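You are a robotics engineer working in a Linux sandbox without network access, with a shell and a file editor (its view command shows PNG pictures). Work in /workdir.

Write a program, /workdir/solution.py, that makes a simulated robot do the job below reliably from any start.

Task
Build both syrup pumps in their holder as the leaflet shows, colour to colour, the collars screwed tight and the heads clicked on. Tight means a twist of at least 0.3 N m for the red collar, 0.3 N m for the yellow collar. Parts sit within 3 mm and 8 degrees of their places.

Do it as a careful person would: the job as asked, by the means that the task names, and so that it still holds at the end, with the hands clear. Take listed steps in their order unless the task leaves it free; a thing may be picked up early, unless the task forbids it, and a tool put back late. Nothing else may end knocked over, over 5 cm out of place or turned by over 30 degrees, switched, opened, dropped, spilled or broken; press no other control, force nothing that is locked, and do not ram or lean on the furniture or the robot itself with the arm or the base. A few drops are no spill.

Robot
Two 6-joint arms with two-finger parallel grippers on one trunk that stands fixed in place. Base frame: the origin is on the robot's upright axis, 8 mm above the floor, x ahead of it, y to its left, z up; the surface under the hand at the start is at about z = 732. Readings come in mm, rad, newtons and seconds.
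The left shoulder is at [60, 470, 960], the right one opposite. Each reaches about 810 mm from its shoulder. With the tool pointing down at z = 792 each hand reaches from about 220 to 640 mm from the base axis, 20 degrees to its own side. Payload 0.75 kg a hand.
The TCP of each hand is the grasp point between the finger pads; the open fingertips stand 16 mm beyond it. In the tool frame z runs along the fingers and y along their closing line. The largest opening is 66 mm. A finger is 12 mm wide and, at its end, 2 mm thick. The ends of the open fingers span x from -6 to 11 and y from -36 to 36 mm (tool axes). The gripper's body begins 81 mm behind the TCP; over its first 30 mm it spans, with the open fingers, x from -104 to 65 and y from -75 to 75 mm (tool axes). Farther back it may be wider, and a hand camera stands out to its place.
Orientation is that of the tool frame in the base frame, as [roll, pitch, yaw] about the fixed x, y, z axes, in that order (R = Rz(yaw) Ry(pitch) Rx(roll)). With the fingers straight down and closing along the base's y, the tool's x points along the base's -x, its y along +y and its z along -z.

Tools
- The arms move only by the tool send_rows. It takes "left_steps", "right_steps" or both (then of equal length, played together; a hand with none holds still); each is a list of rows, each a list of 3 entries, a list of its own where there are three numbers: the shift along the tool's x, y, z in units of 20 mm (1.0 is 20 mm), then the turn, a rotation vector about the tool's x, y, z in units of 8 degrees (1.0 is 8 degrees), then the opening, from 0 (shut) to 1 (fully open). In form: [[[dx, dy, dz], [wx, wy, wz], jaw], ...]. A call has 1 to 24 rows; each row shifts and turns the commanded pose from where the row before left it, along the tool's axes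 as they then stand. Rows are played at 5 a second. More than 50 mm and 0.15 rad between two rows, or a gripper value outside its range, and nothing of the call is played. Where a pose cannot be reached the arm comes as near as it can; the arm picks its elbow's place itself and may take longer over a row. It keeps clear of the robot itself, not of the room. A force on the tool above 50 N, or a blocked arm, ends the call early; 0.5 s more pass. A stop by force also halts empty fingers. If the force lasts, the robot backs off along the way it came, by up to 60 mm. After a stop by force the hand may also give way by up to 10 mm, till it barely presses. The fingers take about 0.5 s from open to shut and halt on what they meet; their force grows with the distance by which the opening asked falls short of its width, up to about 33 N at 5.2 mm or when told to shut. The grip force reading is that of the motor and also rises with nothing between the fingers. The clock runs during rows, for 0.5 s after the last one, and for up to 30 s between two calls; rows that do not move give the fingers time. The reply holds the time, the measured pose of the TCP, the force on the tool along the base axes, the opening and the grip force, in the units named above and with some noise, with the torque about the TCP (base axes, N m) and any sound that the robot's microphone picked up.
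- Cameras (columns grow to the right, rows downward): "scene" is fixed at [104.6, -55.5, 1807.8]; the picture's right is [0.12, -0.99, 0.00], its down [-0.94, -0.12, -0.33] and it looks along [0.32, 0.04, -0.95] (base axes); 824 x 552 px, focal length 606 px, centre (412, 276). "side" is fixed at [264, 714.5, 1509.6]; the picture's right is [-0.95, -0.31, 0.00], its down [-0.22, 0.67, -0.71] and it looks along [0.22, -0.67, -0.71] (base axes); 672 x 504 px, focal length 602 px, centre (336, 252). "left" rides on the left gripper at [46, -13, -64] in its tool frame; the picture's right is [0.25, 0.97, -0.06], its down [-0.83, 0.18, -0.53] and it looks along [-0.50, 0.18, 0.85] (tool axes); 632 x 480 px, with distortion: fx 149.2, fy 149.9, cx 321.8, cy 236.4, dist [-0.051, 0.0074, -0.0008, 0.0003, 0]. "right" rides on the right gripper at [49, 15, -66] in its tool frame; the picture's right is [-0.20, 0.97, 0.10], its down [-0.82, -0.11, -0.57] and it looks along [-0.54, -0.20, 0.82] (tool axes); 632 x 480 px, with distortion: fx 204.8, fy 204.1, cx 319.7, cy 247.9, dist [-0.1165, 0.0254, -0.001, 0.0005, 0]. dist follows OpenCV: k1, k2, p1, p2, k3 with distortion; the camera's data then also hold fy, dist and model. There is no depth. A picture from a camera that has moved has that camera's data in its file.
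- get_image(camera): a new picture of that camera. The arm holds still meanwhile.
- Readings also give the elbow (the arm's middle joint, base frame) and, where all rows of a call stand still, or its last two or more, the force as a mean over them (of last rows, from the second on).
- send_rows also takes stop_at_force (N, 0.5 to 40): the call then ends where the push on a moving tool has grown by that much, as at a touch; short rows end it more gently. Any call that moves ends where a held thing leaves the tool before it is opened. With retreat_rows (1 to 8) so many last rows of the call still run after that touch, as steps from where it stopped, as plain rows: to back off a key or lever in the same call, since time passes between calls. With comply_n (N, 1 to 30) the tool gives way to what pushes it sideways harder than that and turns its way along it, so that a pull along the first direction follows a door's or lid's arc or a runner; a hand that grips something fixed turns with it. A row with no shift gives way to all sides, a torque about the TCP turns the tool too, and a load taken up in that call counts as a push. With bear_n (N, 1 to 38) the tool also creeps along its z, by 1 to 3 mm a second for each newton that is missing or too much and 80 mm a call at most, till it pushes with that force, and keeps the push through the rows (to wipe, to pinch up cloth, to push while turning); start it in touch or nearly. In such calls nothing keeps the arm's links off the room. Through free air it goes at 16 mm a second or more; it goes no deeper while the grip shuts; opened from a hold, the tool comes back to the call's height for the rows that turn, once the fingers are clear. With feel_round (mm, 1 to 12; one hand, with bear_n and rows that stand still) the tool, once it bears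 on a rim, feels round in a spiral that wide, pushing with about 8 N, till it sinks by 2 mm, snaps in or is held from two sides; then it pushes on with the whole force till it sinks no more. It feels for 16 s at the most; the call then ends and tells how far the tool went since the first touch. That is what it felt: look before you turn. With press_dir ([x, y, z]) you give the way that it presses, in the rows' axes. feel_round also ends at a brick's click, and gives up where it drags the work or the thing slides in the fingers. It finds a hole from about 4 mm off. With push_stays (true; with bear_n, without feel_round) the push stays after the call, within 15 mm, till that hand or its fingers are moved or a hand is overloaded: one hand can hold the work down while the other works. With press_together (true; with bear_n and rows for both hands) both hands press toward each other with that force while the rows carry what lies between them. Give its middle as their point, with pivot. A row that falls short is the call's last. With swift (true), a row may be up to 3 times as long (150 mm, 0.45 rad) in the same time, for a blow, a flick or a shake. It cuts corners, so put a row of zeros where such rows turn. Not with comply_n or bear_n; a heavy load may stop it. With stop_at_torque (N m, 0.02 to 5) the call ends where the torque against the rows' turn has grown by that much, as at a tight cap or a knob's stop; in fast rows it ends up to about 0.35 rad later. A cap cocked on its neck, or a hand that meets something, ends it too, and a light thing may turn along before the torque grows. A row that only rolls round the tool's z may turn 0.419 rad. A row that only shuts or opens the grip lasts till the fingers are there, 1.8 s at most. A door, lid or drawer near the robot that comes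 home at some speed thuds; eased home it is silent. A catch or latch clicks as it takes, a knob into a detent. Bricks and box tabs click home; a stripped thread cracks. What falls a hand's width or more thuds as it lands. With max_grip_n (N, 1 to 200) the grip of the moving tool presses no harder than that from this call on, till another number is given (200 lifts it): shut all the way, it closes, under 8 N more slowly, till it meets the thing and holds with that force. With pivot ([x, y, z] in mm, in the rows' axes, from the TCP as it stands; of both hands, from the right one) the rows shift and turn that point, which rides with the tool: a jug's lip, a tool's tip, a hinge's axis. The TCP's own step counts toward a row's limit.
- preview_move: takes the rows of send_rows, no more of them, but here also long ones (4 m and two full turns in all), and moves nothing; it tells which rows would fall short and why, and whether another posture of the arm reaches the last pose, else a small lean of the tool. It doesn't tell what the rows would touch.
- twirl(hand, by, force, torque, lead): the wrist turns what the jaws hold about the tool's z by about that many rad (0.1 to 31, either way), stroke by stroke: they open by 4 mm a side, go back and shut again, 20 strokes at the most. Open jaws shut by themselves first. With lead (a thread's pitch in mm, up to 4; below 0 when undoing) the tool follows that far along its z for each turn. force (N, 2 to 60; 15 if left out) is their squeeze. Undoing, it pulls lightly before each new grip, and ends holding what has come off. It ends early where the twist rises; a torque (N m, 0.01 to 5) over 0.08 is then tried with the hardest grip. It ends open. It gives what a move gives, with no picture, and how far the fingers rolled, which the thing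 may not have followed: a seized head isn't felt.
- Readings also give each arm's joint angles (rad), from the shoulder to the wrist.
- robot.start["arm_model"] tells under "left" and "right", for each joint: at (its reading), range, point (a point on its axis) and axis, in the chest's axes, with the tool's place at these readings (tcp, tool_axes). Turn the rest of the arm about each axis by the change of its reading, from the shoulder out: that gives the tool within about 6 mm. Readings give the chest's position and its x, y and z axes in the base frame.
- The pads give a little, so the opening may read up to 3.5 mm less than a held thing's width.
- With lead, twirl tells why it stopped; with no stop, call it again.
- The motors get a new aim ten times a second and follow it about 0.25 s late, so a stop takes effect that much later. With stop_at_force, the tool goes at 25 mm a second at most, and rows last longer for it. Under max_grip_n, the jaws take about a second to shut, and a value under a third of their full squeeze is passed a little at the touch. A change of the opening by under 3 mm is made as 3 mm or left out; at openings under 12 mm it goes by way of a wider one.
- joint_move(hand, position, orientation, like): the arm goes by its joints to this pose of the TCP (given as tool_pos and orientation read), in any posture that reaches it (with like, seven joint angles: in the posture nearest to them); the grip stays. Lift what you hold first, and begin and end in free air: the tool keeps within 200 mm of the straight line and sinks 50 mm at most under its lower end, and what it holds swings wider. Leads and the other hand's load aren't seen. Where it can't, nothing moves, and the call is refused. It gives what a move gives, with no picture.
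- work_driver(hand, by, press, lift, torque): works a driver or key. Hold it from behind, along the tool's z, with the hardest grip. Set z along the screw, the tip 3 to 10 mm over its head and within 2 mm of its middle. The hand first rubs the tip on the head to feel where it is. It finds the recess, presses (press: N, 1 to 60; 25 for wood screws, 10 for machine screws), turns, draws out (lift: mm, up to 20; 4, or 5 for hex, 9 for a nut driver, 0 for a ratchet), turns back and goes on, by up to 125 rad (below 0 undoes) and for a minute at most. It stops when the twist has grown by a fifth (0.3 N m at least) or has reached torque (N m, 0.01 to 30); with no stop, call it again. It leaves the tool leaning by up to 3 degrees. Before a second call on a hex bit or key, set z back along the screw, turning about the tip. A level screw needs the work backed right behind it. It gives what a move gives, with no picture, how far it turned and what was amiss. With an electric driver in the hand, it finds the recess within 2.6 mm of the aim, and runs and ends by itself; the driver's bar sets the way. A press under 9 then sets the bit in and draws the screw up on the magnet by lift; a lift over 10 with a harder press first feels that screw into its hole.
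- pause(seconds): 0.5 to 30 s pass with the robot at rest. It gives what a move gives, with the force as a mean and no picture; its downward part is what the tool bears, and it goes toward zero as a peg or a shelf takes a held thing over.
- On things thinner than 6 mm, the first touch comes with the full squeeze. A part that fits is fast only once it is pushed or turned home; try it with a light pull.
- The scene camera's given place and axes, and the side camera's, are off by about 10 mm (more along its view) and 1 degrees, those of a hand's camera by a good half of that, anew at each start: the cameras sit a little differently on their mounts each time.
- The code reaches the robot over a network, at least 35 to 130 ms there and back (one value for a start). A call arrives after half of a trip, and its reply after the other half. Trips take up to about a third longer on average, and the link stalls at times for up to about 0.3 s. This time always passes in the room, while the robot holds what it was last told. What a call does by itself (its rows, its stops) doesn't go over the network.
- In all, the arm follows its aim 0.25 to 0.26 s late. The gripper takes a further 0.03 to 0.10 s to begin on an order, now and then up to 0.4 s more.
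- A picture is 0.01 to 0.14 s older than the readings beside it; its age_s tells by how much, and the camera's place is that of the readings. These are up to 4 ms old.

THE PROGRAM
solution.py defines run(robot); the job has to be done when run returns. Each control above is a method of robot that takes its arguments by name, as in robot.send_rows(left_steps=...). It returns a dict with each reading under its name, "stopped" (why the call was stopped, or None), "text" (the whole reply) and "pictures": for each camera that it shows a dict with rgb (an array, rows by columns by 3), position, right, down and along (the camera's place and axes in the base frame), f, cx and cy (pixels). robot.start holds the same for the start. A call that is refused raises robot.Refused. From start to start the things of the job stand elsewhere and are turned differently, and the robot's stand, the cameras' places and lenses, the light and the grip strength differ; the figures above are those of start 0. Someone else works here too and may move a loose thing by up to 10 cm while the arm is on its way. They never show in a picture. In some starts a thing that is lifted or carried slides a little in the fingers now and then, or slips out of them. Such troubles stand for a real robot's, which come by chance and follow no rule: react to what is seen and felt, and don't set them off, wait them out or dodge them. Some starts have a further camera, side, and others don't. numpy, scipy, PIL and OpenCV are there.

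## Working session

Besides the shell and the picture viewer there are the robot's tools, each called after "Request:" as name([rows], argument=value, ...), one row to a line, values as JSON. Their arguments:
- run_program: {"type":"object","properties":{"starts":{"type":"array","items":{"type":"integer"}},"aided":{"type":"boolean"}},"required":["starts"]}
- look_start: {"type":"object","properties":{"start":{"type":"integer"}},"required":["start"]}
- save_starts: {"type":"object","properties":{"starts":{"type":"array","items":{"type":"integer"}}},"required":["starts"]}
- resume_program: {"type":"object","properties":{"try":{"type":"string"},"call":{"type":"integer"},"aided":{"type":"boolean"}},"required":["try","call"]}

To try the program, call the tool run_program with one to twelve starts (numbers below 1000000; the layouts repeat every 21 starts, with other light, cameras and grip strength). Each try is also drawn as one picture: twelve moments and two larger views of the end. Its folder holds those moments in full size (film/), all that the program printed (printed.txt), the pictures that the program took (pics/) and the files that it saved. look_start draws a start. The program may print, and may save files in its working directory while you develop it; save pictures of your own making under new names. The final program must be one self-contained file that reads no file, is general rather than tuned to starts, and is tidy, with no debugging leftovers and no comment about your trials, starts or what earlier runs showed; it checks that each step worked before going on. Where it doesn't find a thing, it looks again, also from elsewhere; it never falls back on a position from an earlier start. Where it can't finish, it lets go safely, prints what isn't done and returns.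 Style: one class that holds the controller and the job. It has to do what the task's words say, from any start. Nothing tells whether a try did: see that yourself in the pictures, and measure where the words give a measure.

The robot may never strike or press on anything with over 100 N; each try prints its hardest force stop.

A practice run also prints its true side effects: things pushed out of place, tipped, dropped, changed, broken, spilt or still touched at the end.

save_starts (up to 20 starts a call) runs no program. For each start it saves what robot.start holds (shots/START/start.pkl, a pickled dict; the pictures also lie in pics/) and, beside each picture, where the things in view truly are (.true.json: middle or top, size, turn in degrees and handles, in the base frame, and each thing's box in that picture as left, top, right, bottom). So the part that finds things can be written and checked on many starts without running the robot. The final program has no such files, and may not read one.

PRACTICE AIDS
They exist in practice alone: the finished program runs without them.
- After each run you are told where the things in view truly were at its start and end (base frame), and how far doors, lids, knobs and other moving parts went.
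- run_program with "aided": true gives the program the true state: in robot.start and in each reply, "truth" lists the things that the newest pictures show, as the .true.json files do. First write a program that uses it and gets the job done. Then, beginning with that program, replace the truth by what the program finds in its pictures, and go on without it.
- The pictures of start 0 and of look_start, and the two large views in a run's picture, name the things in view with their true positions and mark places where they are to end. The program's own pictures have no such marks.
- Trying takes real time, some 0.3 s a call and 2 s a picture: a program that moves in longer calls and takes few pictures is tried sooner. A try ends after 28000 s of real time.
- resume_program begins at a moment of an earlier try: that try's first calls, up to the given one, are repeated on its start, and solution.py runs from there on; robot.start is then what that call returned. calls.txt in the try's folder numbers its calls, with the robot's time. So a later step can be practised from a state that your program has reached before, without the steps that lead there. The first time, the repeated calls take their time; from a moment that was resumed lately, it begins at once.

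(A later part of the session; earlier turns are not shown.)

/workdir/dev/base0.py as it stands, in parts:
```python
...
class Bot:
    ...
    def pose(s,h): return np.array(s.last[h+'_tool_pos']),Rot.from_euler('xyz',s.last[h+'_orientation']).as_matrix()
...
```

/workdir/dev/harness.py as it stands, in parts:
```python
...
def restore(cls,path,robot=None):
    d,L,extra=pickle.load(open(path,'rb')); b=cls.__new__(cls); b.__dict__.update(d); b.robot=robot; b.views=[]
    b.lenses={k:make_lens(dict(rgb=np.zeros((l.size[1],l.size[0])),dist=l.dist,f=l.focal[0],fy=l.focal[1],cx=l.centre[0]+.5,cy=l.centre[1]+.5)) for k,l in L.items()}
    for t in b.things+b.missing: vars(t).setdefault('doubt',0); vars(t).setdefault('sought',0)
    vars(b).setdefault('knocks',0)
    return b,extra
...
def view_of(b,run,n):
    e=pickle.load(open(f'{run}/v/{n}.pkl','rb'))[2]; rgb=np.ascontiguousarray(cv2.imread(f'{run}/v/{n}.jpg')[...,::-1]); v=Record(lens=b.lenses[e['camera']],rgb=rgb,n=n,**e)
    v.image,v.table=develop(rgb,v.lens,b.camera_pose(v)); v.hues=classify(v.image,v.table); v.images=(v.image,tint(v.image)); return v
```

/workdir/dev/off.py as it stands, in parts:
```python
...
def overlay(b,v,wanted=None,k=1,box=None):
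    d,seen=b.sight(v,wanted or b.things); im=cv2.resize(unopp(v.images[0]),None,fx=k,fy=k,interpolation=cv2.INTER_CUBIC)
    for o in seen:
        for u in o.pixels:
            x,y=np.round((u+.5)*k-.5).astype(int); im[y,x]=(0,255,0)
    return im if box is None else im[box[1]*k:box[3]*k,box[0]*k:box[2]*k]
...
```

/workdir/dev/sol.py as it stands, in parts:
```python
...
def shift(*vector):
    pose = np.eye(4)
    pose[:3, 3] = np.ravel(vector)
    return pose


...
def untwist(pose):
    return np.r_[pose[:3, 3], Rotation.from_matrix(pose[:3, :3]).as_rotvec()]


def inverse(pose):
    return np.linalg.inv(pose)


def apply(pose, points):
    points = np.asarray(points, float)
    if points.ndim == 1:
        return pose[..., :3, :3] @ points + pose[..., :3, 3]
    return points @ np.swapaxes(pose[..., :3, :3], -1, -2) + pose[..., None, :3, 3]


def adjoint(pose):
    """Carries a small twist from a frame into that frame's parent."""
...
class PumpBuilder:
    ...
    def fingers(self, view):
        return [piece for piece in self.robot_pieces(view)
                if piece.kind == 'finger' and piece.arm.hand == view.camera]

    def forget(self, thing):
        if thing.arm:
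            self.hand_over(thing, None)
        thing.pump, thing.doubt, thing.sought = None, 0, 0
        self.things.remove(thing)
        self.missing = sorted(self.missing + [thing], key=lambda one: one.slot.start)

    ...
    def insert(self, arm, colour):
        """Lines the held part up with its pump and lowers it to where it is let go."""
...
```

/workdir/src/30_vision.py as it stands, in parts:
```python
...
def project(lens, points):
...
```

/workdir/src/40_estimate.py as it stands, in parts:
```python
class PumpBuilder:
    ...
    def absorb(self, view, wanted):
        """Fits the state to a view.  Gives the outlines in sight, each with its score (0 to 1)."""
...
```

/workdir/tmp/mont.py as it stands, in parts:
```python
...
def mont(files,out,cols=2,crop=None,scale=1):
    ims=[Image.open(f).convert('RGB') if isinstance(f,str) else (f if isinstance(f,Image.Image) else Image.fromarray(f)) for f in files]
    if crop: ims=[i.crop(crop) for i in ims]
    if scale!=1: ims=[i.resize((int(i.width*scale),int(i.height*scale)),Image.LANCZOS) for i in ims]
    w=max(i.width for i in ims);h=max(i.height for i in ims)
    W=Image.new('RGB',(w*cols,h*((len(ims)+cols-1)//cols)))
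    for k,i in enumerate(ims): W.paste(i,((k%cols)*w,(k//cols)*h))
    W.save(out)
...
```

View /workdir/tmp/a.png

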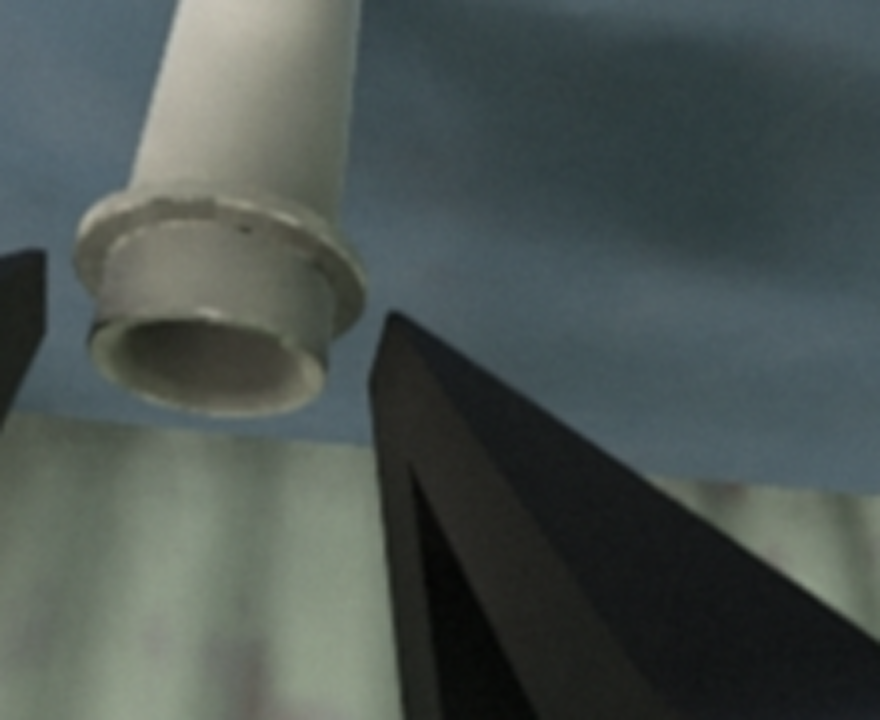

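```bash
cd /workdir && export OPENBLAS_NUM_THREADS=1; cat src/40_estimate.py
```

```text
class PumpBuilder:
    """The controller and the job."""

    def __init__(self, robot):
        self.robot = robot
        self.clicked = False
        self.knocks = 0
        self.scale = 1.0
        self.cover = np.array([[0.05 ** 2]])
        self.nodes = []
        self.things = []
        self.missing = [
            self.add_node(np.eye(4), np.zeros(6), kind=kind, arm=None, pump=None, doubt=0, sought=0,
                          colour=colour if looks.hue is None or kind == 'holder' else None)
            for kind, looks in LOOKS.items()
            for colour in COLOURS[:1 if kind in ('holder', 'leaflet') else 2]]
        self.table = None
        self.lenses = {}
        self.mounts = {}
        self.stand = self.add_node(shift(-738 * Z), [0, 0, 9, 0, 0, 0])
        self.arms = {hand: self.make_arm(hand) for hand in SHOULDERS}
        self.take_readings(robot.start)
        for name in ('scene', *SHOULDERS):
            picture = (robot.start['pictures'].get(name)
                       or robot.get_image(camera=name)['pictures'][name])
            self.lenses[name] = make_lens(picture)
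            if name in self.arms:
                pose, spread = inverse(self.arms[name].read) @ given_pose(picture), (5, 0.01)
            else:
                pose, spread = given_pose(picture), (11, 0.018)
            self.mounts[name] = self.add_node(pose, np.repeat(spread, 3), given=pose)

    def make_arm(self, hand):
        errors = [self.add_node(np.eye(4), np.r_[[5 if k == 0 else 0.6] * 3,
                                                 0.003 + 0.04 * np.eye(3)[axis]])
                  for k, (_, axis) in enumerate(JOINTS)]
        return Record(hand=hand, side=np.sign(SHOULDERS[hand][1]), errors=errors, held=None,
                      command=None, aim=None, trim=np.zeros(6), way=np.zeros(6), opening=66)

    def take_readings(self, reply):
        self.reply = reply
        for hand, arm in self.arms.items():
            if arm.held and arm.held.kind == 'head':
                self.clicked |= 'snap' in reply['text'].partition('heard')[2]
            arm.read = shift(reply[f'{hand}_tool_pos'])
            arm.read[:3, :3] = Rotation.from_euler('xyz', reply[f'{hand}_orientation']).as_matrix()
            angles = np.delete(reply[f'{hand}_joint angles'], 2)
            angles[[0, 3, 5]] *= -arm.side
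            arm.joints = sharpened(angles, inverse(shift(SHOULDERS[hand])) @ arm.read, 150)
            arm.width = reply[f'{hand}_grip_width']
            arm.force = np.array(reply[f'{hand}_contact_force'])
            arm.torque = np.array(reply[f'{hand}_wrist_torque'])

    # ------------------------------------------------------------ the filter

    def add_node(self, pose, spread, **fields):
        """A pose that the filter estimates; its error is a twist in its own frame."""
        count = len(self.cover)
        self.cover = np.pad(self.cover, (0, 6))
        node = Record(slot=slice(count, count + 6), pose=pose, **fields)
        self.cover[node.slot, node.slot] = np.diag(np.square(spread))
        self.nodes.append(node)
        return node

    def put(self, thing, pose, shifts, turns):
        """Starts a thing's estimate afresh."""
        thing.pose = pose
        self.cover[thing.slot] = self.cover[:, thing.slot] = 0
        self.loosen([thing], shifts, turns)

    def loosen(self, things, shifts, turns, about=None):
        """Lets things have moved as one, about the first one's foot or in the frame given."""
        about = shift(self.pose_of(things[0])[:3, 3]) if about is None else about
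        carry = np.zeros((len(self.cover), 6))
        for thing in things:
            carry[thing.slot] = adjoint(inverse(self.pose_of(thing)) @ about)
        spread = np.r_[np.broadcast_to(shifts, 3), np.broadcast_to(turns, 3)]
        self.cover += carry * spread ** 2 @ carry.T

    def remember(self):
        return self.scale, self.cover.copy(), [node.pose for node in self.nodes]

    def recall(self, state):
        self.scale, self.cover = state[0], state[1].copy()
        for node, pose in zip(self.nodes, state[2]):
            node.pose = pose

    def follow(self, links):
        """The pose at the end of a chain of fixed poses and nodes, and its rates by the state."""
        pose, rates = np.eye(4), np.zeros((6, len(self.cover)))
        for link in links:
            if isinstance(link, Record):
                pose = pose @ link.pose
                rates[:, link.slot] = adjoint(pose)
            else:
                pose = pose @ link
        return pose, rates

    def arm_chain(self, arm, joints=None):
        if arm is None:
            return []
        links = [self.stand, shift(SHOULDERS[arm.hand])]
        for (offset, axis), error, angle in zip(JOINTS, arm.errors,
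                                                arm.joints if joints is None else joints):
            links += [offset, error, turn(axis, angle)]
        return links + [FLANGE]

    def tool(self, arm, joints=None):
        """Where the tool truly is at these joint readings, or at the present ones."""
        return self.follow(self.arm_chain(arm, joints))[0]

    def pose_of(self, thing):
        return thing.pose if thing.arm is None else self.tool(thing.arm) @ thing.pose

    def hand_over(self, thing, arm):
        """From now on the thing rides with this arm, or with none."""
        pose, rates = self.follow(self.arm_chain(thing.arm) + [thing])
        parent, parent_rates = self.follow(self.arm_chain(arm))
        change = np.eye(len(self.cover))
        change[thing.slot] = adjoint(inverse(pose)) @ (rates - parent_rates)
        self.cover = change @ self.cover @ change.T
        if thing.arm:
            thing.arm.held = None
        thing.pose, thing.arm = inverse(parent) @ pose, arm
        if arm:
            arm.held = thing

    def nudge(self, step):
        self.scale *= 1 + step[0]
        for node in self.nodes:
            node.pose = node.pose @ twist(step[node.slot])

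    # ------------------------------------------------------------ looking

    def snap(self, camera):
        picture = self.robot.get_image(camera=camera)['pictures'][camera]
        if camera in self.arms:
            tool = given_pose(picture) @ inverse(self.mounts[camera].given)
            self.arms[camera].joints = sharpened(self.arms[camera].joints,
                                                 inverse(shift(SHOULDERS[camera])) @ tool, 1500)
        view = Record(camera=camera, lens=self.lenses[camera],
                      joints={hand: arm.joints for hand, arm in self.arms.items()},
                      widths={hand: arm.width for hand, arm in self.arms.items()})
        image, view.table = develop(picture['rgb'], view.lens, self.camera_pose(view))
        view.images, view.hues = (image, tint(image)), classify(image, view.table)
        return view

    def camera_pose(self, view):
        return self.follow(self.camera_chain(view))[0]

    def camera_chain(self, view):
        arm = self.arms.get(view.camera)
        carrier = self.arm_chain(arm, view.joints[arm.hand]) if arm else [self.stand]
        return carrier + [self.mounts[view.camera]]

    def hand_pieces(self, arm, width):
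        """(kind, side, pose in the tool's frame) of the pieces of a hand."""
        return [(kind, side, shift(side * width / 2 * Y))
                for kind in ('finger', 'knuckle') for side in (1, -1)] + [
            ('palm', None, np.eye(4)), ('camera', None, shift(self.mounts[arm.hand].pose[:3, 3]))]

    def robot_pieces(self, view):
        pieces = []
        for hand, arm in self.arms.items():
            links = link_poses(view.joints[hand])
            listed = self.hand_pieces(arm, view.widths[hand])
            listed.append(('forearm', None, inverse(links[-1]) @ links[2]))
            pieces += [Record(slot=(hand, kind, side), kind=kind, colour=side, pose=pose, arm=arm)
                       for kind, side, pose in listed[:4 if hand == view.camera else None]]
        return pieces

    def sight(self, view, wanted, whole=False):
        """Draws what a view should show; gives the drawing and the wanted things' outlines."""
        camera, camera_rates = self.follow(self.camera_chain(view))
        to_camera = inverse(camera)
        carriers = {hand: self.follow(self.arm_chain(arm, view.joints[hand]))
                    for hand, arm in self.arms.items()}
        others = [thing for thing in self.things + self.robot_pieces(view)
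                  if all(thing.slot != one.slot for one in wanted)]
        items = [(model(thing.kind, thing.colour),
                  to_camera @ (carriers[thing.arm.hand][0] if thing.arm else np.eye(4))
                  @ thing.pose, self.size_of(thing), SHADE.get(thing.kind, 1) if thing.arm else 1)
                 for thing in wanted + others]
        boxes = np.array([pixel_box(view.lens, apply(pose, size * shape.box), 10)
                          for shape, pose, size, _ in items[:len(wanted)]]
                         + [((0, 0), view.lens.size * whole)])
        boxes = boxes[(boxes[:, 1] - boxes[:, 0]).min(1) > 14]
        if not len(boxes):
            return None, []
        drawing = draw(view, items, camera[2, :3], boxes[:, 0].min(0), boxes[:, 1].max(0))
        seen = []
        modes = [int(thing.kind == 'spring') for thing in wanted]
        for index, outline in enumerate(outlines(view.lens, drawing, modes)):
            if outline is None or outline.length < 14:
                continue
            thing = wanted[index]
            carrier, rates = carriers[thing.arm.hand] if thing.arm else self.follow([])
            if isinstance(thing.slot, slice):
                rates = rates + self.follow([carrier, thing])[1]
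            grows = np.eye(1, len(self.cover)) * (thing.kind in SCALED)
            outline.rates = np.r_[adjoint(to_camera) @ (rates - camera_rates), grows]
            outline.play = np.zeros((7, 12))
            for k, (hand, arm) in enumerate(self.arms.items()):
                share = (thing.arm is arm) - (view.camera == hand)
                outline.play[:6, 6 * k:6 * k + 6] = (adjoint(to_camera @ carriers[hand][0])
                                                     * ARM_PLAY * share)
            outline.thing, outline.index, outline.origin = thing, index, items[index][1][:3, 3]
            outline.drawing = drawing
            outline.zoom = view.lens.focal[0] / outline.points[:, 2].mean()
            seen.append(outline)
        return drawing, seen

    def size_of(self, thing):
        return self.scale if thing.kind in SCALED else getattr(thing, 'size', 1)

    def expected_spread(self, seen):
        rates = np.vstack([outline.rates for outline in seen])
        play = np.vstack([outline.play for outline in seen])
        return rates, rates @ self.cover @ rates.T + play @ play.T

    def coarse_shifts(self, view, seen):
        """The shift of each outline in the picture, as far as they agree with each other."""
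        rates = block_diag(*[pixel_rates(view.lens, np.tile(outline.points.mean(0), (2, 1)),
                                         np.eye(2), outline.origin) for outline in seen])
        spread = rates @ self.expected_spread(seen)[1] @ rates.T
        widths = np.sqrt(np.diag(spread).reshape(-1, 2).max(1))
        spread += np.diag(np.repeat(1 + np.minimum(0.2 * widths, 2), 2) ** 2)
        options = [likely_shifts(view.images[outline.mode], outline, int(min(3 * width + 4, 64)))
                   for outline, width in zip(seen, widths)]
        return agreeing_shifts(options, spread,
                               [np.clip(outline.length / 4, 15, 40) for outline in seen])

    def absorb(self, view, wanted):
        """Fits the state to a view.  Gives the outlines in sight, each with its score (0 to 1)."""
        drawing, seen = self.sight(view, wanted)
        shifts = self.coarse_shifts(view, seen) if seen else {}
        results = {outline.index: outline for outline in seen}
        for outline in seen:
            outline.score = 0
        offsets = {seen[k].index: offset for k, offset in shifts.items()}
        total, shrink = np.zeros(len(self.cover)), 0
        for reach in (4, 3, 3, 2.5, 2.5, 2.5):
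            seen = [outline for outline in seen if outline.index in offsets]
            if not seen:
                self.nudge(-total)
                return list(results.values())
            for outline in seen:
                outline.offsets, outline.quality, outline.strength = edge_offsets(
                    view.images[outline.mode], drawing, outline, offsets[outline.index],
                    reach * np.clip(outline.zoom, 1, 3 if reach > 3 else 1.5))
                outline.guess = outline.normals @ offsets[outline.index]
                results[outline.index] = outline
            estimate, shrink, moved = self.fit_edges(view, seen, total)
            self.nudge(estimate - total)
            total = estimate
            if moved < 1.2:
                break
            offsets = {outline.index: np.zeros(2) for outline in seen}
            drawing, seen = self.sight(view, wanted)
        self.cover -= (shrink + shrink.T) / 2
        matched = [outline for outline in results.values() if outline.score]
        unmatched = [outline.thing for outline in results.values() if not outline.score]
        if matched and unmatched and reach < 4:
            return matched + self.absorb(view, unmatched)
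        return list(results.values())

    def fit_edges(self, view, seen, total):
        """One robust Kalman step: the state's change, its covariance's, and the pixels moved."""
        rates, spread = self.expected_spread(seen)
        so_far = (rates @ total).reshape(-1, 7)
        for outline in seen:
            outward = ((outline.pixels - outline.pixels.mean(0)) * outline.normals).sum(1)
            outline.rows = pixel_rates(view.lens, outline.points, outline.normals, outline.origin)
            outline.noise = np.hypot(0.45, 0.35 * outline.zoom)
            outline.biases = outline.noise * np.c_[0.35 * outline.normals, 0.6 * np.sign(outward)]
            outline.misfit = outline.offsets - outline.guess
        for softness in (4, 2.5, 1.6, 1.3):
            blocks, pulls = [], []
            for outline, done in zip(seen, so_far):
                weights = (outline.quality * outline.strength / outline.noise ** 2
                           / (1 + (outline.misfit / softness / outline.noise) ** 2) ** 2
                           * min(outline.length / 4, 60) / len(outline.pixels))
                if softness < 2:
                    weights = weights * np.clip((outline.score - 0.2) / 0.25, 0, 1) ** 2
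                weighted = outline.biases.T * weights
                outline.unbias = outline.biases @ np.linalg.solve(
                    weighted @ outline.biases + np.eye(3), weighted)
                weighted = (outline.rows - outline.unbias @ outline.rows).T * weights
                blocks.append(weighted @ outline.rows)
                pulls.append(weighted @ (outline.offsets + outline.rows @ done))
            information = block_diag(*blocks)
            blend = inverse(np.eye(len(spread)) + information @ spread)
            pull = blend @ np.concatenate(pulls)
            moved = 0
            for outline, change in zip(seen, (spread @ pull).reshape(-1, 7) - so_far):
                left = outline.offsets - outline.rows @ change
                outline.misfit = left - outline.unbias @ left
                outline.score = np.average(
                    outline.quality * np.exp(-0.5 * (left / (2 * outline.noise)) ** 2),
                    weights=outline.strength)
                moved = max(moved, np.percentile(abs(outline.rows @ change), 90))
        gain = self.cover @ rates.T
        return gain @ pull, gain @ blend @ information @ gain.T, moved
```

```bash
cd /workdir && export OPENBLAS_NUM_THREADS=1; python dev/show.py 0 028_35:bottle:97,219 028_28:barrel:174,205
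```

```text
97 right bott0.71/0.95/1677
219 right bott0.93/0.98/170 bott0.75/0.98/1128
174 left barr0.90/0.98/474
205 left barr0.72/0.78/512
```

View /workdir/tmp/a.png

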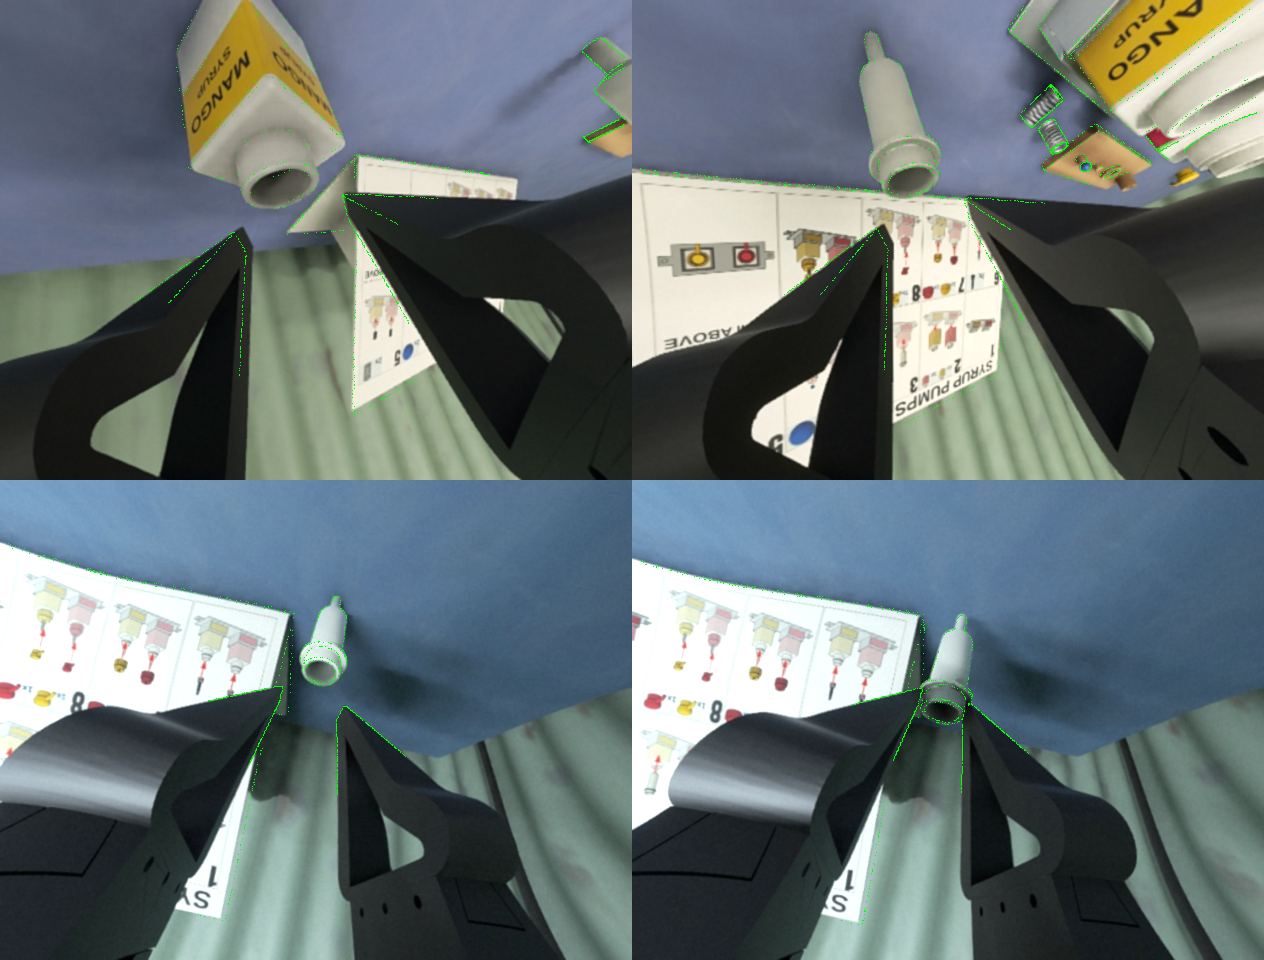

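```bash
cd /workdir && export OPENBLAS_NUM_THREADS=1; cat src/45_find.py; cat dev/resurvey.py; grep -n "def likely_shifts" -A52 src/30_vision.py
```

```text
    # ------------------------------------------------------------ finding

    def calibrate(self, views):
        """Fits a hand's first views.  They can lock on wrongly, so each gets a turn to lead."""
        start, best_score, best = self.remember(), -1, None
        for lead in range(len(views)):
            self.recall(start)
            scores = [outline.score for view in views[lead:] + views[:lead]
                      for outline in self.absorb(view, self.landmarks() + self.fingers(view))
                      if outline.thing.kind != 'finger']
            if sum(scores) / (len(scores) + 1) > best_score:
                best_score, best = sum(scores) / (len(scores) + 1), self.remember()
            if best_score > 0.62:
                break
        self.recall(best)

    def landmarks(self):
        return [thing for thing in self.things if thing.kind != 'leaflet'
                and not (thing.pump and thing.kind in DROPPED_IN)]

    def fingers(self, view):
        return [piece for piece in self.robot_pieces(view)
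                if piece.kind == 'finger' and piece.arm.hand == view.camera]

    def forget(self, thing):
        if thing.arm:
            self.hand_over(thing, None)
        thing.pump, thing.doubt, thing.sought = None, 0, 0
        self.things.remove(thing)
        self.missing = sorted(self.missing + [thing], key=lambda one: one.slot.start)

    def search(self, views, things, needed=0.27):
        """Looks for missing things in the parts of these views that nothing known explains."""
        for view in views:
            cells = (ground_spots(view.lens, self.camera_pose(view), 1) - GRID[0, 0]) / GRID_CELL
            beyond = cv2.remap(self.table, F32(cells), None, cv2.INTER_NEAREST) == 0
            view.hues %= EXPLAINED
            view.hues[beyond & (view.hues != TABLE)] += EXPLAINED
            self.explain(view, self.sight(view, [], whole=True)[0])
        for thing in things:
            self.things.append(thing)
            (self.missing if self.find(thing, views, needed) else self.things).remove(thing)

    def explain(self, view, drawing):
        if drawing is not None:
            drawn, seen = self.hues_of(view, drawing)
            for hue in range(TABLE):
                near = cv2.dilate(np.uint8(drawn == hue), np.ones((7, 7)))
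                seen[(seen == hue) & (near > 0)] += EXPLAINED

    def hues_of(self, view, drawing):
        (x, y), (height, width) = drawing.low, drawing.images[0].shape[:2]
        return classify(drawing.images[0], view.table), view.hues[y:y + height, x:x + width]

    def likeness(self, view, outline):
        """The share of a thing's drawn pixels that are seen in their hue."""
        drawn, seen = self.hues_of(view, outline.drawing)
        own = outline.drawing.owner[::FINE, ::FINE] == outline.index
        return ((drawn == seen) + 0.6 * (drawn + EXPLAINED == seen))[own].sum() / max(own.sum(), 1)

    def find(self, thing, views, needed):
        """Tries the likely poses of a thing, and keeps the one that the views bear out best."""
        start, best_score, best = self.remember(), needed, None
        for pose in self.likely_poses(thing, views) + self.open_seats(thing):
            if thing.kind == 'leaflet':
                self.size_up(thing, pose, views)
                return 1
            if best_score > 0.6 and norm((pose - best[0])[:2, 3]) > 60:
                continue
            handicap = 0.06 * (pose[2, 2] < 0.5) + 0.15 * (pose[2, 3] > 60)
            score = self.try_pose(thing, pose, views, best_score + handicap) - handicap
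            if score > best_score and not self.overlaps(thing):
                best_score, best = score, (pose, self.remember())
            self.recall(start)
        if best is None:
            return 0
        self.recall(best[1])
        if thing.kind == 'rack':
            self.tell_ends(thing, views)
        for view in views:
            self.explain(view, self.sight(view, [thing])[0])
        return best_score

    def try_pose(self, thing, pose, views, needed):
        """Fits a thing from a rough pose.  One that lies may lean on another, so it gets two goes."""
        start, reach = self.remember(), 5 + model(thing.kind, thing.colour).radius / 8
        lean = 0.1 if abs(pose[2, 2]) < 0.5 else 0.03 if pose[2, 3] > 60 else 0.004
        self.put(thing, pose, (reach, reach, 0.4 + 20 * lean), (lean, lean, 0.15))
        score = self.confirm(thing, views, needed - lean, min(len(views), 2))
        if lean > 0.01 and score > needed - 0.15:
            pose = thing.pose
            self.recall(start)
            self.put(thing, pose, (3, 3, 2), 0.06)
            score = self.confirm(thing, views, needed, min(len(views), 2))
        return score

    def open_seats(self, thing):
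        """The poses in which a part may have fallen onto a pump."""
        return [self.drop_off(kind, colour)[0] @ turn(2, yaw) for kind, colour in self.steps()[:2]
                if kind == thing.kind and kind not in ('bottle', *DROPPED_IN)
                for yaw in HEADINGS[:PARTS[kind].period // 10:2]]

    def tell_ends(self, rack, views):
        """A rack's ends look much alike; the ball is on its front one."""
        spots = self.scale * corners((83, -2, 23), (87, 2, 27))[None]
        self.put(rack, max(rack.pose @ turn(2, [0, np.pi]), key=lambda pose: sum(
            np.sum(self.hues_at(view, apply(pose, spots)) % EXPLAINED == HUES.index('blue'))
            for view in views)), (5, 5, 0.5), (0.004, 0.004, 0.03))
        self.confirm(rack, views)

    def size_up(self, leaflet, pose, views):
        """The leaflet has a size of its own: its foot is where the views show no table."""
        spots = np.dstack(np.mgrid[-40:40:2, -300:300:2, :1][..., 0])
        patches = cv2.connectedComponents(np.uint8(~self.bare(views, apply(pose, spots))))[1]
        foot = (patches == patches[-1, 150]) & (patches > 0)
        span = spots[-1, foot[-8:].all(0), 1]
        if 170 < len(span) < 250:
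            leaflet.size = 2 * len(span) / 425
            pose = pose @ shift(40 - 2 * np.median(foot[:, 70:230].sum(0)), span.mean(), 0)
        self.put(leaflet, pose, (3, 3, 0), (0, 0.01, 0.02))
        start = self.remember()
        self.confirm(leaflet, views[::2])
        pose = leaflet.pose
        self.recall(start)
        leaflet.pose = pose
        self.search(views, [])

    def confirm(self, thing, views, needed=0, least_views=0.4):
        """Fits a thing to the views, the best first, as long as its mean score can still do."""
        total = weight = 0
        for view in sorted(views, key=lambda view: -self.worth(view, thing)):
            for outline in self.absorb(view, [thing]):
                share = min(outline.length / 40, 1)
                total += share * outline.score * np.sqrt(self.likeness(view, outline))
                weight += share
            if total + 0.7 < needed * weight:
                break
        return total / max(weight, least_views)

    def middle_of(self, thing):
        return apply(self.pose_of(thing),
                     self.size_of(thing) * model(thing.kind, thing.colour).middle)

    def overlaps(self, thing):
        return any(norm(self.middle_of(thing) - self.middle_of(other)) < 11
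                   for other in self.things if other is not thing and other.kind in PARTS)

    def worth(self, view, thing):
        """How large a view shows a thing; little if its hue isn't there."""
        spot = apply(self.pose_of(thing), LOOKS[thing.kind].cuts[0] * self.scale * Z)
        camera = self.camera_pose(view)
        hue = self.hues_at(view, spot[None, None])[0, 0]
        there = hue == HUES.index(LOOKS[thing.kind].hue or thing.colour)
        return (hue != UNSEEN) * (0.3 + there) * view.lens.focal[0] / norm(spot - camera[:3, 3])

    def hues_at(self, view, points):
        """The hues in which a view shows an array of points; UNSEEN outside the picture."""
        local = apply(inverse(self.camera_pose(view)), points)
        return cv2.remap(view.hues, project(view.lens, local).astype(F32), None, cv2.INTER_NEAREST,
                         borderValue=UNSEEN)

    def ground(self, thing):
        """The height at which a thing would rest in each cell of the search grid."""
        heights = np.zeros(GRID.shape[:2], F32)
        for base in self.all_of('holder') + self.all_of('rack') if thing.kind in PARTS else ():
            solids = model(base.kind, base.colour).solids
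            for solid in solids[:2 if (base.kind, thing.kind) == ('rack', 'ball') else 1]:
                cloud = apply(base.pose, self.scale * solid.points)
                fill(heights, (cloud[:, :2] - GRID[0, 0]) / GRID_CELL,
                     self.scale * solid.points[:, 2].max())
        return heights

    def bare(self, views, points):
        """At which of these points some of the views show the bare table."""
        return np.mean([self.hues_at(view, points) == TABLE for view in views], 0) > 0.15

    def map_table(self, views):
        """Marks the cells of the search grid that lie on the table top."""
        bare = np.uint8(self.bare(views, np.pad(GRID, [(0, 0), (0, 0), (0, 1)])))
        patches = cv2.connectedComponents(cv2.erode(bare, np.ones((9, 9))))[1]
        largest = patches == np.bincount(patches[patches > 0]).argmax()
        self.table = np.zeros_like(bare)
        fill(self.table, np.argwhere(largest)[:, ::-1], 1)

    def search_area(self, thing):
        if thing.kind == 'holder' or not self.all_of('holder'):
            return (abs(GRID - (520, 0)) < (160, 400)).all(-1)

        def within(frame, low, high):
            local = (GRID - frame[:2, 3]) @ frame[:2, :2]
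            return ((local > low) & (local < high)).all(-1)

        if thing.kind == 'leaflet':
            return within(self.all_of('holder')[0].pose, (150, -500), (420, 500))
        area = (self.table > 0) & (GRID[..., 0] > PLATFORM[-1, 0] + 22)
        for leaflet in self.all_of('leaflet'):
            area &= ~within(leaflet.pose, (-12, -240), (400, 240))
        return area

    def resting(self, thing, pitch):
        """The pose in which a thing rests over the origin at a pitch."""
        shape, size = model(thing.kind, thing.colour), self.size_of(thing)
        rest = turn(1, np.radians(pitch)) @ shift(-size * shape.middle)
        lowest = min(apply(rest, size * solid.points)[:, 2].min() for solid in shape.solids)
        rest[2, 3] -= lowest / (1.08 if pitch % 180 and thing.kind != 'bottle' else 1)
        return rest

    def evidence(self, views, hue, heights):
        """How far the views agree on something unexplained, best of this hue, in each cell."""
        hues = np.array([self.hues_at(view, np.dstack([GRID, heights])) for view in views])
        asked = (hues < UNSEEN).sum(0) + 0.3 * (hues > UNSEEN).sum(0)
        given = 0.6 * (hues == HUES.index(hue)) + 0.4 * (hues < TABLE)
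        return F32(given.sum(0) / np.maximum(asked, 0.7 + 0.3 * len(views)))

    def likely_poses(self, thing, views):
        """Poses at which the evidence fills a few level cuts through the thing."""
        looks, shape, size = LOOKS[thing.kind], model(thing.kind, thing.colour), self.size_of(thing)
        ground, area, ranked = self.ground(thing), self.search_area(thing), []
        for pitch in looks.rests[:len(views)]:
            rest = self.resting(thing, pitch)
            poses = turn(2, np.radians(range(0, 360, 20) if pitch % 180 else looks.yaws)) @ rest
            levels = apply(rest, size * np.outer(looks.cuts[:1 if pitch % 180 else None], Z))[:, 2]
            votes = 0
            for level in levels:
                share = self.evidence(views, looks.hue or thing.colour, ground + level)
                clouds = [size * solid.points for solid in shape.solids
                          if np.ptp(np.sign(apply(rest, size * solid.points)[:, 2] - level))]
                votes += area / len(levels) * np.array([cv2.filter2D(share, -1, footprint_filter(
                    [apply(pose, cloud) for cloud in clouds])) for pose in poses])
            for _ in range(6):
                cell = np.unravel_index(votes.max(0).argmax(), area.shape)
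                here = votes[:, cell[0], cell[1]]
                ranked += [(here[k], shift(*GRID[cell], ground[cell]) @ poses[k])
                           for k in np.argsort(-here)[:5 if thing.kind == 'bottle' else 4]]
                votes[:, norm(GRID - GRID[cell], axis=2) < 0.5 * shape.radius + 10] = 0
        ranked.sort(key=lambda entry: -entry[0])
        return [pose for vote, pose in ranked if vote > max(0.06, 0.35 * ranked[0][0])]

"""replays the survey on saved views: resurvey.py RUNGLOB..."""
import sys; sys.path.insert(0,'/workdir/dev')
from harness import *
import glob
from multiprocessing import Pool
class Re(PumpBuilder):
    def take_command(s,a): pass
    def withdraw(s): pass
    def travel(s,*a): pass
    def rest(s,*a): pass
    def size_up(s,l,p,V):
        t0=time.time(); super().size_up(l,p,V); s.notes.append(f"W{420*l.size:.0f} {time.time()-t0:.0f}s")
    def sweep(s,spots): s.notes.append('SWEEP '+' '.join(t.kind for t in s.missing)); raise StopIteration
    def find(s,t,V,nd):
        r=super().find(t,V,nd); t.score=r; return r
    def snap(s,cam):
        d=s.queue[cam].pop(0)
        if isinstance(d,int): v=view_of(s,s.run,d)
        else: s.robot.cur=d; s.take_readings(dict(d['read'],text='')); v=super().snap(cam); v.rgb=d['rgb']
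        s.V.append(v); return v
def prepare(run,cls=Re):
    q={'scene':[],'left':[],'right':[],'side':[]}
    if os.path.exists(run+'/log.pkl'):
        L=pickle.load(open(run+'/log.pkl','rb')); b=cls(Fake(L)); ex=[t for d in L for t in d['truth']]
        for d in L: q[d['cam']].append(d)
    else:
        ns=sorted(int(f[:-4]) for f in os.listdir(run+'/v') if f.endswith('pkl'))[:17]; b,_=restore(cls,f'{run}/v/{ns[0]}.pkl'); ex=[]
        for n in ns: q[pickle.load(open(f'{run}/v/{n}.pkl','rb'))[2]['camera']].append(n)
    for t in b.missing: t.doubt=0
    b.queue=q; b.run=run; b.notes=[]; b.V=[]; return b,ex
ALL=pickle.load(open('/workdir/tmp/layouts.pkl','rb')) if os.path.exists('/workdir/tmp/layouts.pkl') else {}
def check(b,T):
    pairs=[]
    for t in b.things:
        C=[x for x in T if t.kind in x['name']]
        if C and t.kind in PARTS:
            c=b.middle_of(t); x=min(C,key=lambda x:norm((x['centre']-c)[:2])); pairs.append((t,c,np.array(x['centre'])))
    P=np.array([p[1] for p in pairs]); D=np.array([p[2]-p[1] for p in pairs]); ok=norm((D-np.median(D,0))[:,:2],axis=1)<18
    A=np.c_[np.ones(len(P)),P[:,:2]]; R=D-A@np.linalg.lstsq(A[ok],D[ok],rcond=None)[0]
    return [f'{"WRONG " if norm(r)>5 else ""}{t.kind}{t.score:.2f}'+(f'{c[:2].round()}{r.round()}' if norm(r)>5 else '') for (t,c,_),r in zip(pairs,R) if norm(r)>5 and t.kind!='head' or norm(r)>12 or t.score<.45]
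def go(run):
    t0=time.time(); b,ex=prepare(run); st=int(run.split('start')[-1])
    try: b.survey()
    except StopIteration: pass
    if b.missing: b.notes.append('MISSING '+' '.join(t.kind for t in b.missing))
    pickle.dump(({k:v for k,v in b.__dict__.items() if k not in('robot','queue')},truth(st,ex)),open(f'/tmp/sv_{st}.pkl','wb'))
    return f"{run.split('/')[-1]} L{st%21} {time.time()-t0:.0f}s mean {np.mean([t.score for t in b.things if t.kind in PARTS]):.2f} "+' '.join(b.notes+check(b,truth(st,ex)))
def cached(st):
    d,T=pickle.load(open(f'/tmp/sv_{st}.pkl','rb')); b=Re.__new__(Re); b.__dict__.update(d); return b,T
if __name__=='__main__':
    runs=[r for g in sys.argv[1:] for r in sorted(glob.glob('/workdir/runs/'+g))]
    with Pool(2) as p:
        for r in p.imap(go,runs): print(r,flush=True)
230:def likely_shifts(image, outline, radius):
231-    """The few shifts at which an outline fits a picture best, each with its score."""
232-    spots = np.round(outline.pixels[:110]).astype(int)
233-    low, high = spots.min(0) - radius, spots.max(0) + radius + 1
234-    field = gradients(sample(image, np.dstack(np.meshgrid(*map(np.arange, low, high)))))
235-    field /= np.sqrt((field * field).sum(2, keepdims=True) + 16)
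236-    strength = norm(outline.slopes[:110], axis=1) + 1e-6
237-    weights = np.minimum(strength, 12) * outline.trust[:110]
238-    span = 2 * radius + 1
239-    score = sum(field[y:y + span, x:x + span] @ (slope * weight) for (x, y), slope, weight
240-                in zip(spots - low - radius, outline.slopes, weights / weights.sum() / strength))
241-    y, x = np.nonzero((score >= cv2.dilate(score, np.ones((5, 5)))) & (score > 0.2))
242-    return [(np.array([x[k], y[k]]) - radius, score[y[k], x[k]])
243-            for k in np.argsort(-score[y, x])[:4]]
244-
245-
246-def agreeing_shifts(options, spread, worths):
247-    """Chooses at most one shift for each outline so that they suit their joint covariance."""
248-    pairs = [(k, offset, worths[k] * (score - 0.2))
249-             for k, shifts in enumerate(options) for offset, score in shifts]
250-    best_total, best = 0, {}
251-    for seed in sorted(pairs, key=lambda pair: -pair[2])[:6]:
252-        mean, cover, chosen, total, left = np.zeros(len(spread)), spread, {}, 0, [seed]
253-        while left:
254-            gains = []
255-            for k, offset, worth in left:
256-                own = slice(2 * k, 2 * k + 2)
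257-                distance = (offset - mean[own]) @ np.linalg.solve(cover[own, own],
258-                                                                  offset - mean[own])
259-                gains.append(worth - distance / 2 if distance < 20 else -1)
260-            if max(gains) <= 0:
261-                break
262-            k, offset, _ = left[np.argmax(gains)]
263-            own = slice(2 * k, 2 * k + 2)
264-            gain = cover[:, own] @ inverse(cover[own, own])
265-            mean, cover = mean + gain @ (offset - mean[own]), cover - gain @ cover[own]
266-            chosen[k], total = offset, total + max(gains)
267-            left = [pair for pair in pairs if pair[0] not in chosen]
268-        if total > best_total:
269-            best_total, best = total, chosen
270-    return best
271-
272-
273-def edge_offsets(image, drawing, outline, offset, reach):
274-    """How far along its normal each drawn edge point is seen, and how alike it looks there."""
275-    half, steps = 5, int(2 * reach)
276-    along = outline.normals[:, None, ::-1] * (-1, 1)
277-
278-    def profile(source, pixels, extent):
279-        line = (pixels[:, None] + (np.arange(-extent, extent + 2)[:, None] - 0.5) / 2
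280-                * outline.normals[:, None])
281-        return np.diff(sum(sample(source, line + k * along) for k in (-1, 0, 1)), axis=1) / 1.5
282-
```

```bash
cd /workdir && export OPENBLAS_NUM_THREADS=1; cat > tmp/f1.py <<'E'
import sys; sys.path.insert(0,'/workdir/dev')
from resurvey import *
for run in sorted(glob.glob('/workdir/runs/02[68]*')):
    ns=sorted(int(f[:-4]) for f in os.listdir(run+'/v') if f.endswith('pkl'))
    out=[]
    for n in (ns[3],ns[11]):
      for m in (ns[17],ns[-1]):
        b,_=restore(PumpBuilder,f'{run}/v/{m}.pkl'); v=view_of(b,run,n); M=b.mounts[v.camera]
        for t in list(b.things):
            if t.arm: b.forget(t)
        d=untwist(inverse(M.given)@M.pose); pad=apply(inverse(M.pose),PAD)
        A=adjoint(shift(-PAD)@M.pose)[:3]; sd=np.sqrt(np.diag(A@b.cover[M.slot,M.slot]@A.T))
        sc=[round(float(o.score),2) for o in b.absorb(v,b.fingers(v))]
        if m==ns[17]: out.append(f'| {v.camera[0]} {d[:3].round(1)} sd{sd.max():.2f} {sc}'); p0=pad
        else: out.append(f'end {sc} {norm(pad-p0):.1f}')
    print(run[-11:],*out)
E
python tmp/f1.py
```

```text
/026_start0 | l [ -5.    1.4 -11.6] sd0.26 [0.94, 0.96] end [0.95, 0.97] 0.1 | r [-8.2 -3.5  8.8] sd0.18 [0.99, 0.87] end [0.99, 0.85] 0.0
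026_start13 | l [1.9 1.7 0.4] sd0.21 [0.98, 1.0] end [0.99, 1.0] 0.1 | r [3.6 0.4 4. ] sd0.19 [1.0, 0.82] end [1.0, 0.75] 0.1
026_start14 | l [-4.  -2.6  6.5] sd0.19 [1.0, 0.92] end [1.0, 0.89] 0.2 | r [1.7 3.4 7.8] sd0.21 [1.0, 0.51] end [0.99, 0.5] 0.0
/026_start3 | l [-4.3 -1.5 -3.6] sd0.20 [1.0, 0.79] end [0.99, 0.85] 0.1 | r [-0.2  0.9  3.3] sd0.19 [1.0, 0.81] end [1.0, 0.83] 0.2
/026_start6 | l [-3.6 -2.3 -5.8] sd0.19 [0.99, 0.98] end [0.99, 1.0] 0.1 | r [ -3.2  -0.7 -10.2] sd0.22 [0.99, 0.64] end [1.0, 0.66] 0.7
/026_start8 | l [ 0.7  3.1 -2.9] sd0.23 [0.99, 0.95] end [0.99, 0.94] 0.2 | r [8.  3.8 1.4] sd0.21 [1.0, 0.58] end [1.0, 0.62] 0.1
028_start23 | l [-7.2  3.7  3.4] sd0.18 [1.0, 0.94] end [1.0, 0.91] 0.1 | r [ -2.   -3.4 -13.4] sd0.22 [0.99, 0.8] end [0.99, 0.77] 0.1
028_start27 | l [4.9 7.2 0.8] sd0.20 [1.0, 1.0] end [1.0, 1.0] 0.1 | r [-4.2 -1.3  3. ] sd0.20 [1.0, 0.64] end [1.0, 0.6] 0.1
028_start28 | l [ 1.3  2.7 -4.8] sd0.22 [0.98, 1.0] end [0.98, 0.98] 0.3 | r [-1.4  0.7 -0.6] sd0.21 [1.0, 0.43] end [0.99, 0.46] 0.2
028_start34 | l [ 5.  -1.5  6. ] sd0.19 [1.0, 0.96] end [1.0, 0.98] 0.1 | r [ 1.2 -1.4  8. ] sd0.17 [0.99, 0.83] end [0.99, 0.83] 0.1
028_start35 | l [ 2.9  0.3 -5.5] sd0.22 [0.99, 0.89] end [0.99, 0.91] 0.2 | r [-4.7  2.7  2.3] sd0.27 [0.98, 0.0] end [0.93, 0.0] 1.8
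028_start36 | l [-0.3 -0.9 -0.3] sd0.19 [0.96, 0.99] end [0.94, 0.95] 0.2 | r [3.8 4.7 1.6] sd0.19 [1.0, 0.74] end [1.0, 0.71] 0.1
```

```bash
cd /workdir && export OPENBLAS_NUM_THREADS=1; cat > tmp/f2.py <<'E'
import sys; sys.path.insert(0,'/workdir/dev')
from resurvey import *
ims=[]
for run,k in (('028_start28',9),('028_start35',9),('026_start0',9),('028_start28',1)):
    run='/workdir/runs/'+run
    ns=sorted(int(f[:-4]) for f in os.listdir(run+'/v') if f.endswith('pkl'))
    b,_=restore(PumpBuilder,f'{run}/v/{ns[17]}.pkl'); V=[view_of(b,run,n) for n in ns[k:k+8]]; v=V[2]; v.rgb=np.uint8(np.median([w.rgb for w in V],0)); b.things=[]
    im=overlay(b,v,b.fingers(v),k=4); print([w.widths[v.camera] for w in V], b.mounts[v.camera].pose[:3,3].round(1), v.lens.focal)
    for s in (-1,1):
        u=project(v.lens,apply(inverse(b.mounts[v.camera].pose),(3,s*35,5))).astype(int); im2=im[(u[1]-35)*4:(u[1]+95)*4,(u[0]-55)*4:(u[0]+55)*4]; ims.append(im2)
mont(ims,'/workdir/tmp/a.png',4)
E
python tmp/f2.py; grep -n "def outlines" -A42 src/30_vision.py
```

```text
[66.0, 66.0, 66.0, 66.0, 66.0, 66.0, 66.0, 66.0] [ 46.6  15.5 -67.5] [213.  213.1]
[66.0, 66.0, 66.0, 66.0, 66.0, 66.0, 66.0, 66.0] [ 43.7  10.1 -62.9] [236.6 237.1]
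[66.0, 66.0, 66.0, 66.0, 66.0, 66.0, 66.0, 66.0] [ 49.3   4.5 -57.7] [204.8 204.1]
[66.0, 66.0, 66.0, 66.0, 66.0, 66.0, 66.0, 66.0] [ 52.6  -9.7 -67.7] [175.4 175.4]
186:def outlines(lens, drawing, modes):
187-    """For the first items of a drawing, points on their unhidden edges (or None).
188-
189-    An item's mode tells whether it is matched in the plain picture (0) or in the tinted one (1).
190-    """
191-    depth, owner, rgb = drawing.depth, drawing.owner, drawing.rgb
192-    height, width = depth.shape
193-    found = []
194-    for dy, dx in ((0, 1), (1, 0)):
195-        step = cv2.transform(cv2.absdiff(rgb[dy:, dx:], rgb[:height - dy, :width - dx]),
196-                             np.ones((1, 3)))
197-        y, x = np.nonzero(step > 25)
198-        behind = depth[y, x] > depth[y + dy, x + dx]
199-        shade = ((owner[y, x] == owner[y + dy, x + dx])
200-                 & (step[y, x] < 0.7 * (rgb[y, x] + rgb[y + dy, x + dx]).sum(1) / 2))
201-        found.append(np.c_[x + dx * behind, y + dy * behind, x + dx / 2, y + dy / 2, shade])
202-    found = np.random.default_rng(0).permutation(np.vstack(found))
203-    found = found[((found[:, :2] > 6 * FINE)
204-                   & (found[:, :2] < np.array([width, height]) - 7 * FINE)).all(1)]
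205-    columns, rows = found[:, :2].astype(int).T
206-    slopes = {mode: gradients(drawing.images[mode]) for mode in set(modes)}
207-    result = []
208-    for index, mode in enumerate(modes):
209-        mine = np.flatnonzero(owner[rows, columns] == index)
210-        x, y = columns[mine], rows[mine]
211-        free = np.ones(len(mine), bool)
212-        for dx, dy in itertools.product((-3 * FINE, 0, 3 * FINE), repeat=2):
213-            other = owner[y + dy, x + dx]
214-            free &= (other == index) | (depth[y + dy, x + dx] > depth[y, x] - 3)
215-        chosen = mine[free][:240]
216-        if len(chosen) < 16:
217-            result.append(None)
218-            continue
219-        pixels = (found[chosen, 2:4] + 0.5) / FINE - 0.5
220-        gx, gy = np.split(sample(slopes[mode], pixels[None])[0], 2, axis=1)
221-        angle = 0.5 * np.arctan2(2 * (gx * gy).sum(1), (gx * gx - gy * gy).sum(1))
222-        pixels = pixels + drawing.low
223-        result.append(Record(
224-            pixels=pixels, normals=np.c_[np.cos(angle), np.sin(angle)], slopes=np.c_[gx, gy],
225-            points=unproject(lens, pixels) * depth[rows[chosen], columns[chosen], None],
226-            trust=1 - 0.75 * found[chosen, 4], length=free.sum() / FINE / 1.27, mode=mode))
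227-    return result
228-
```

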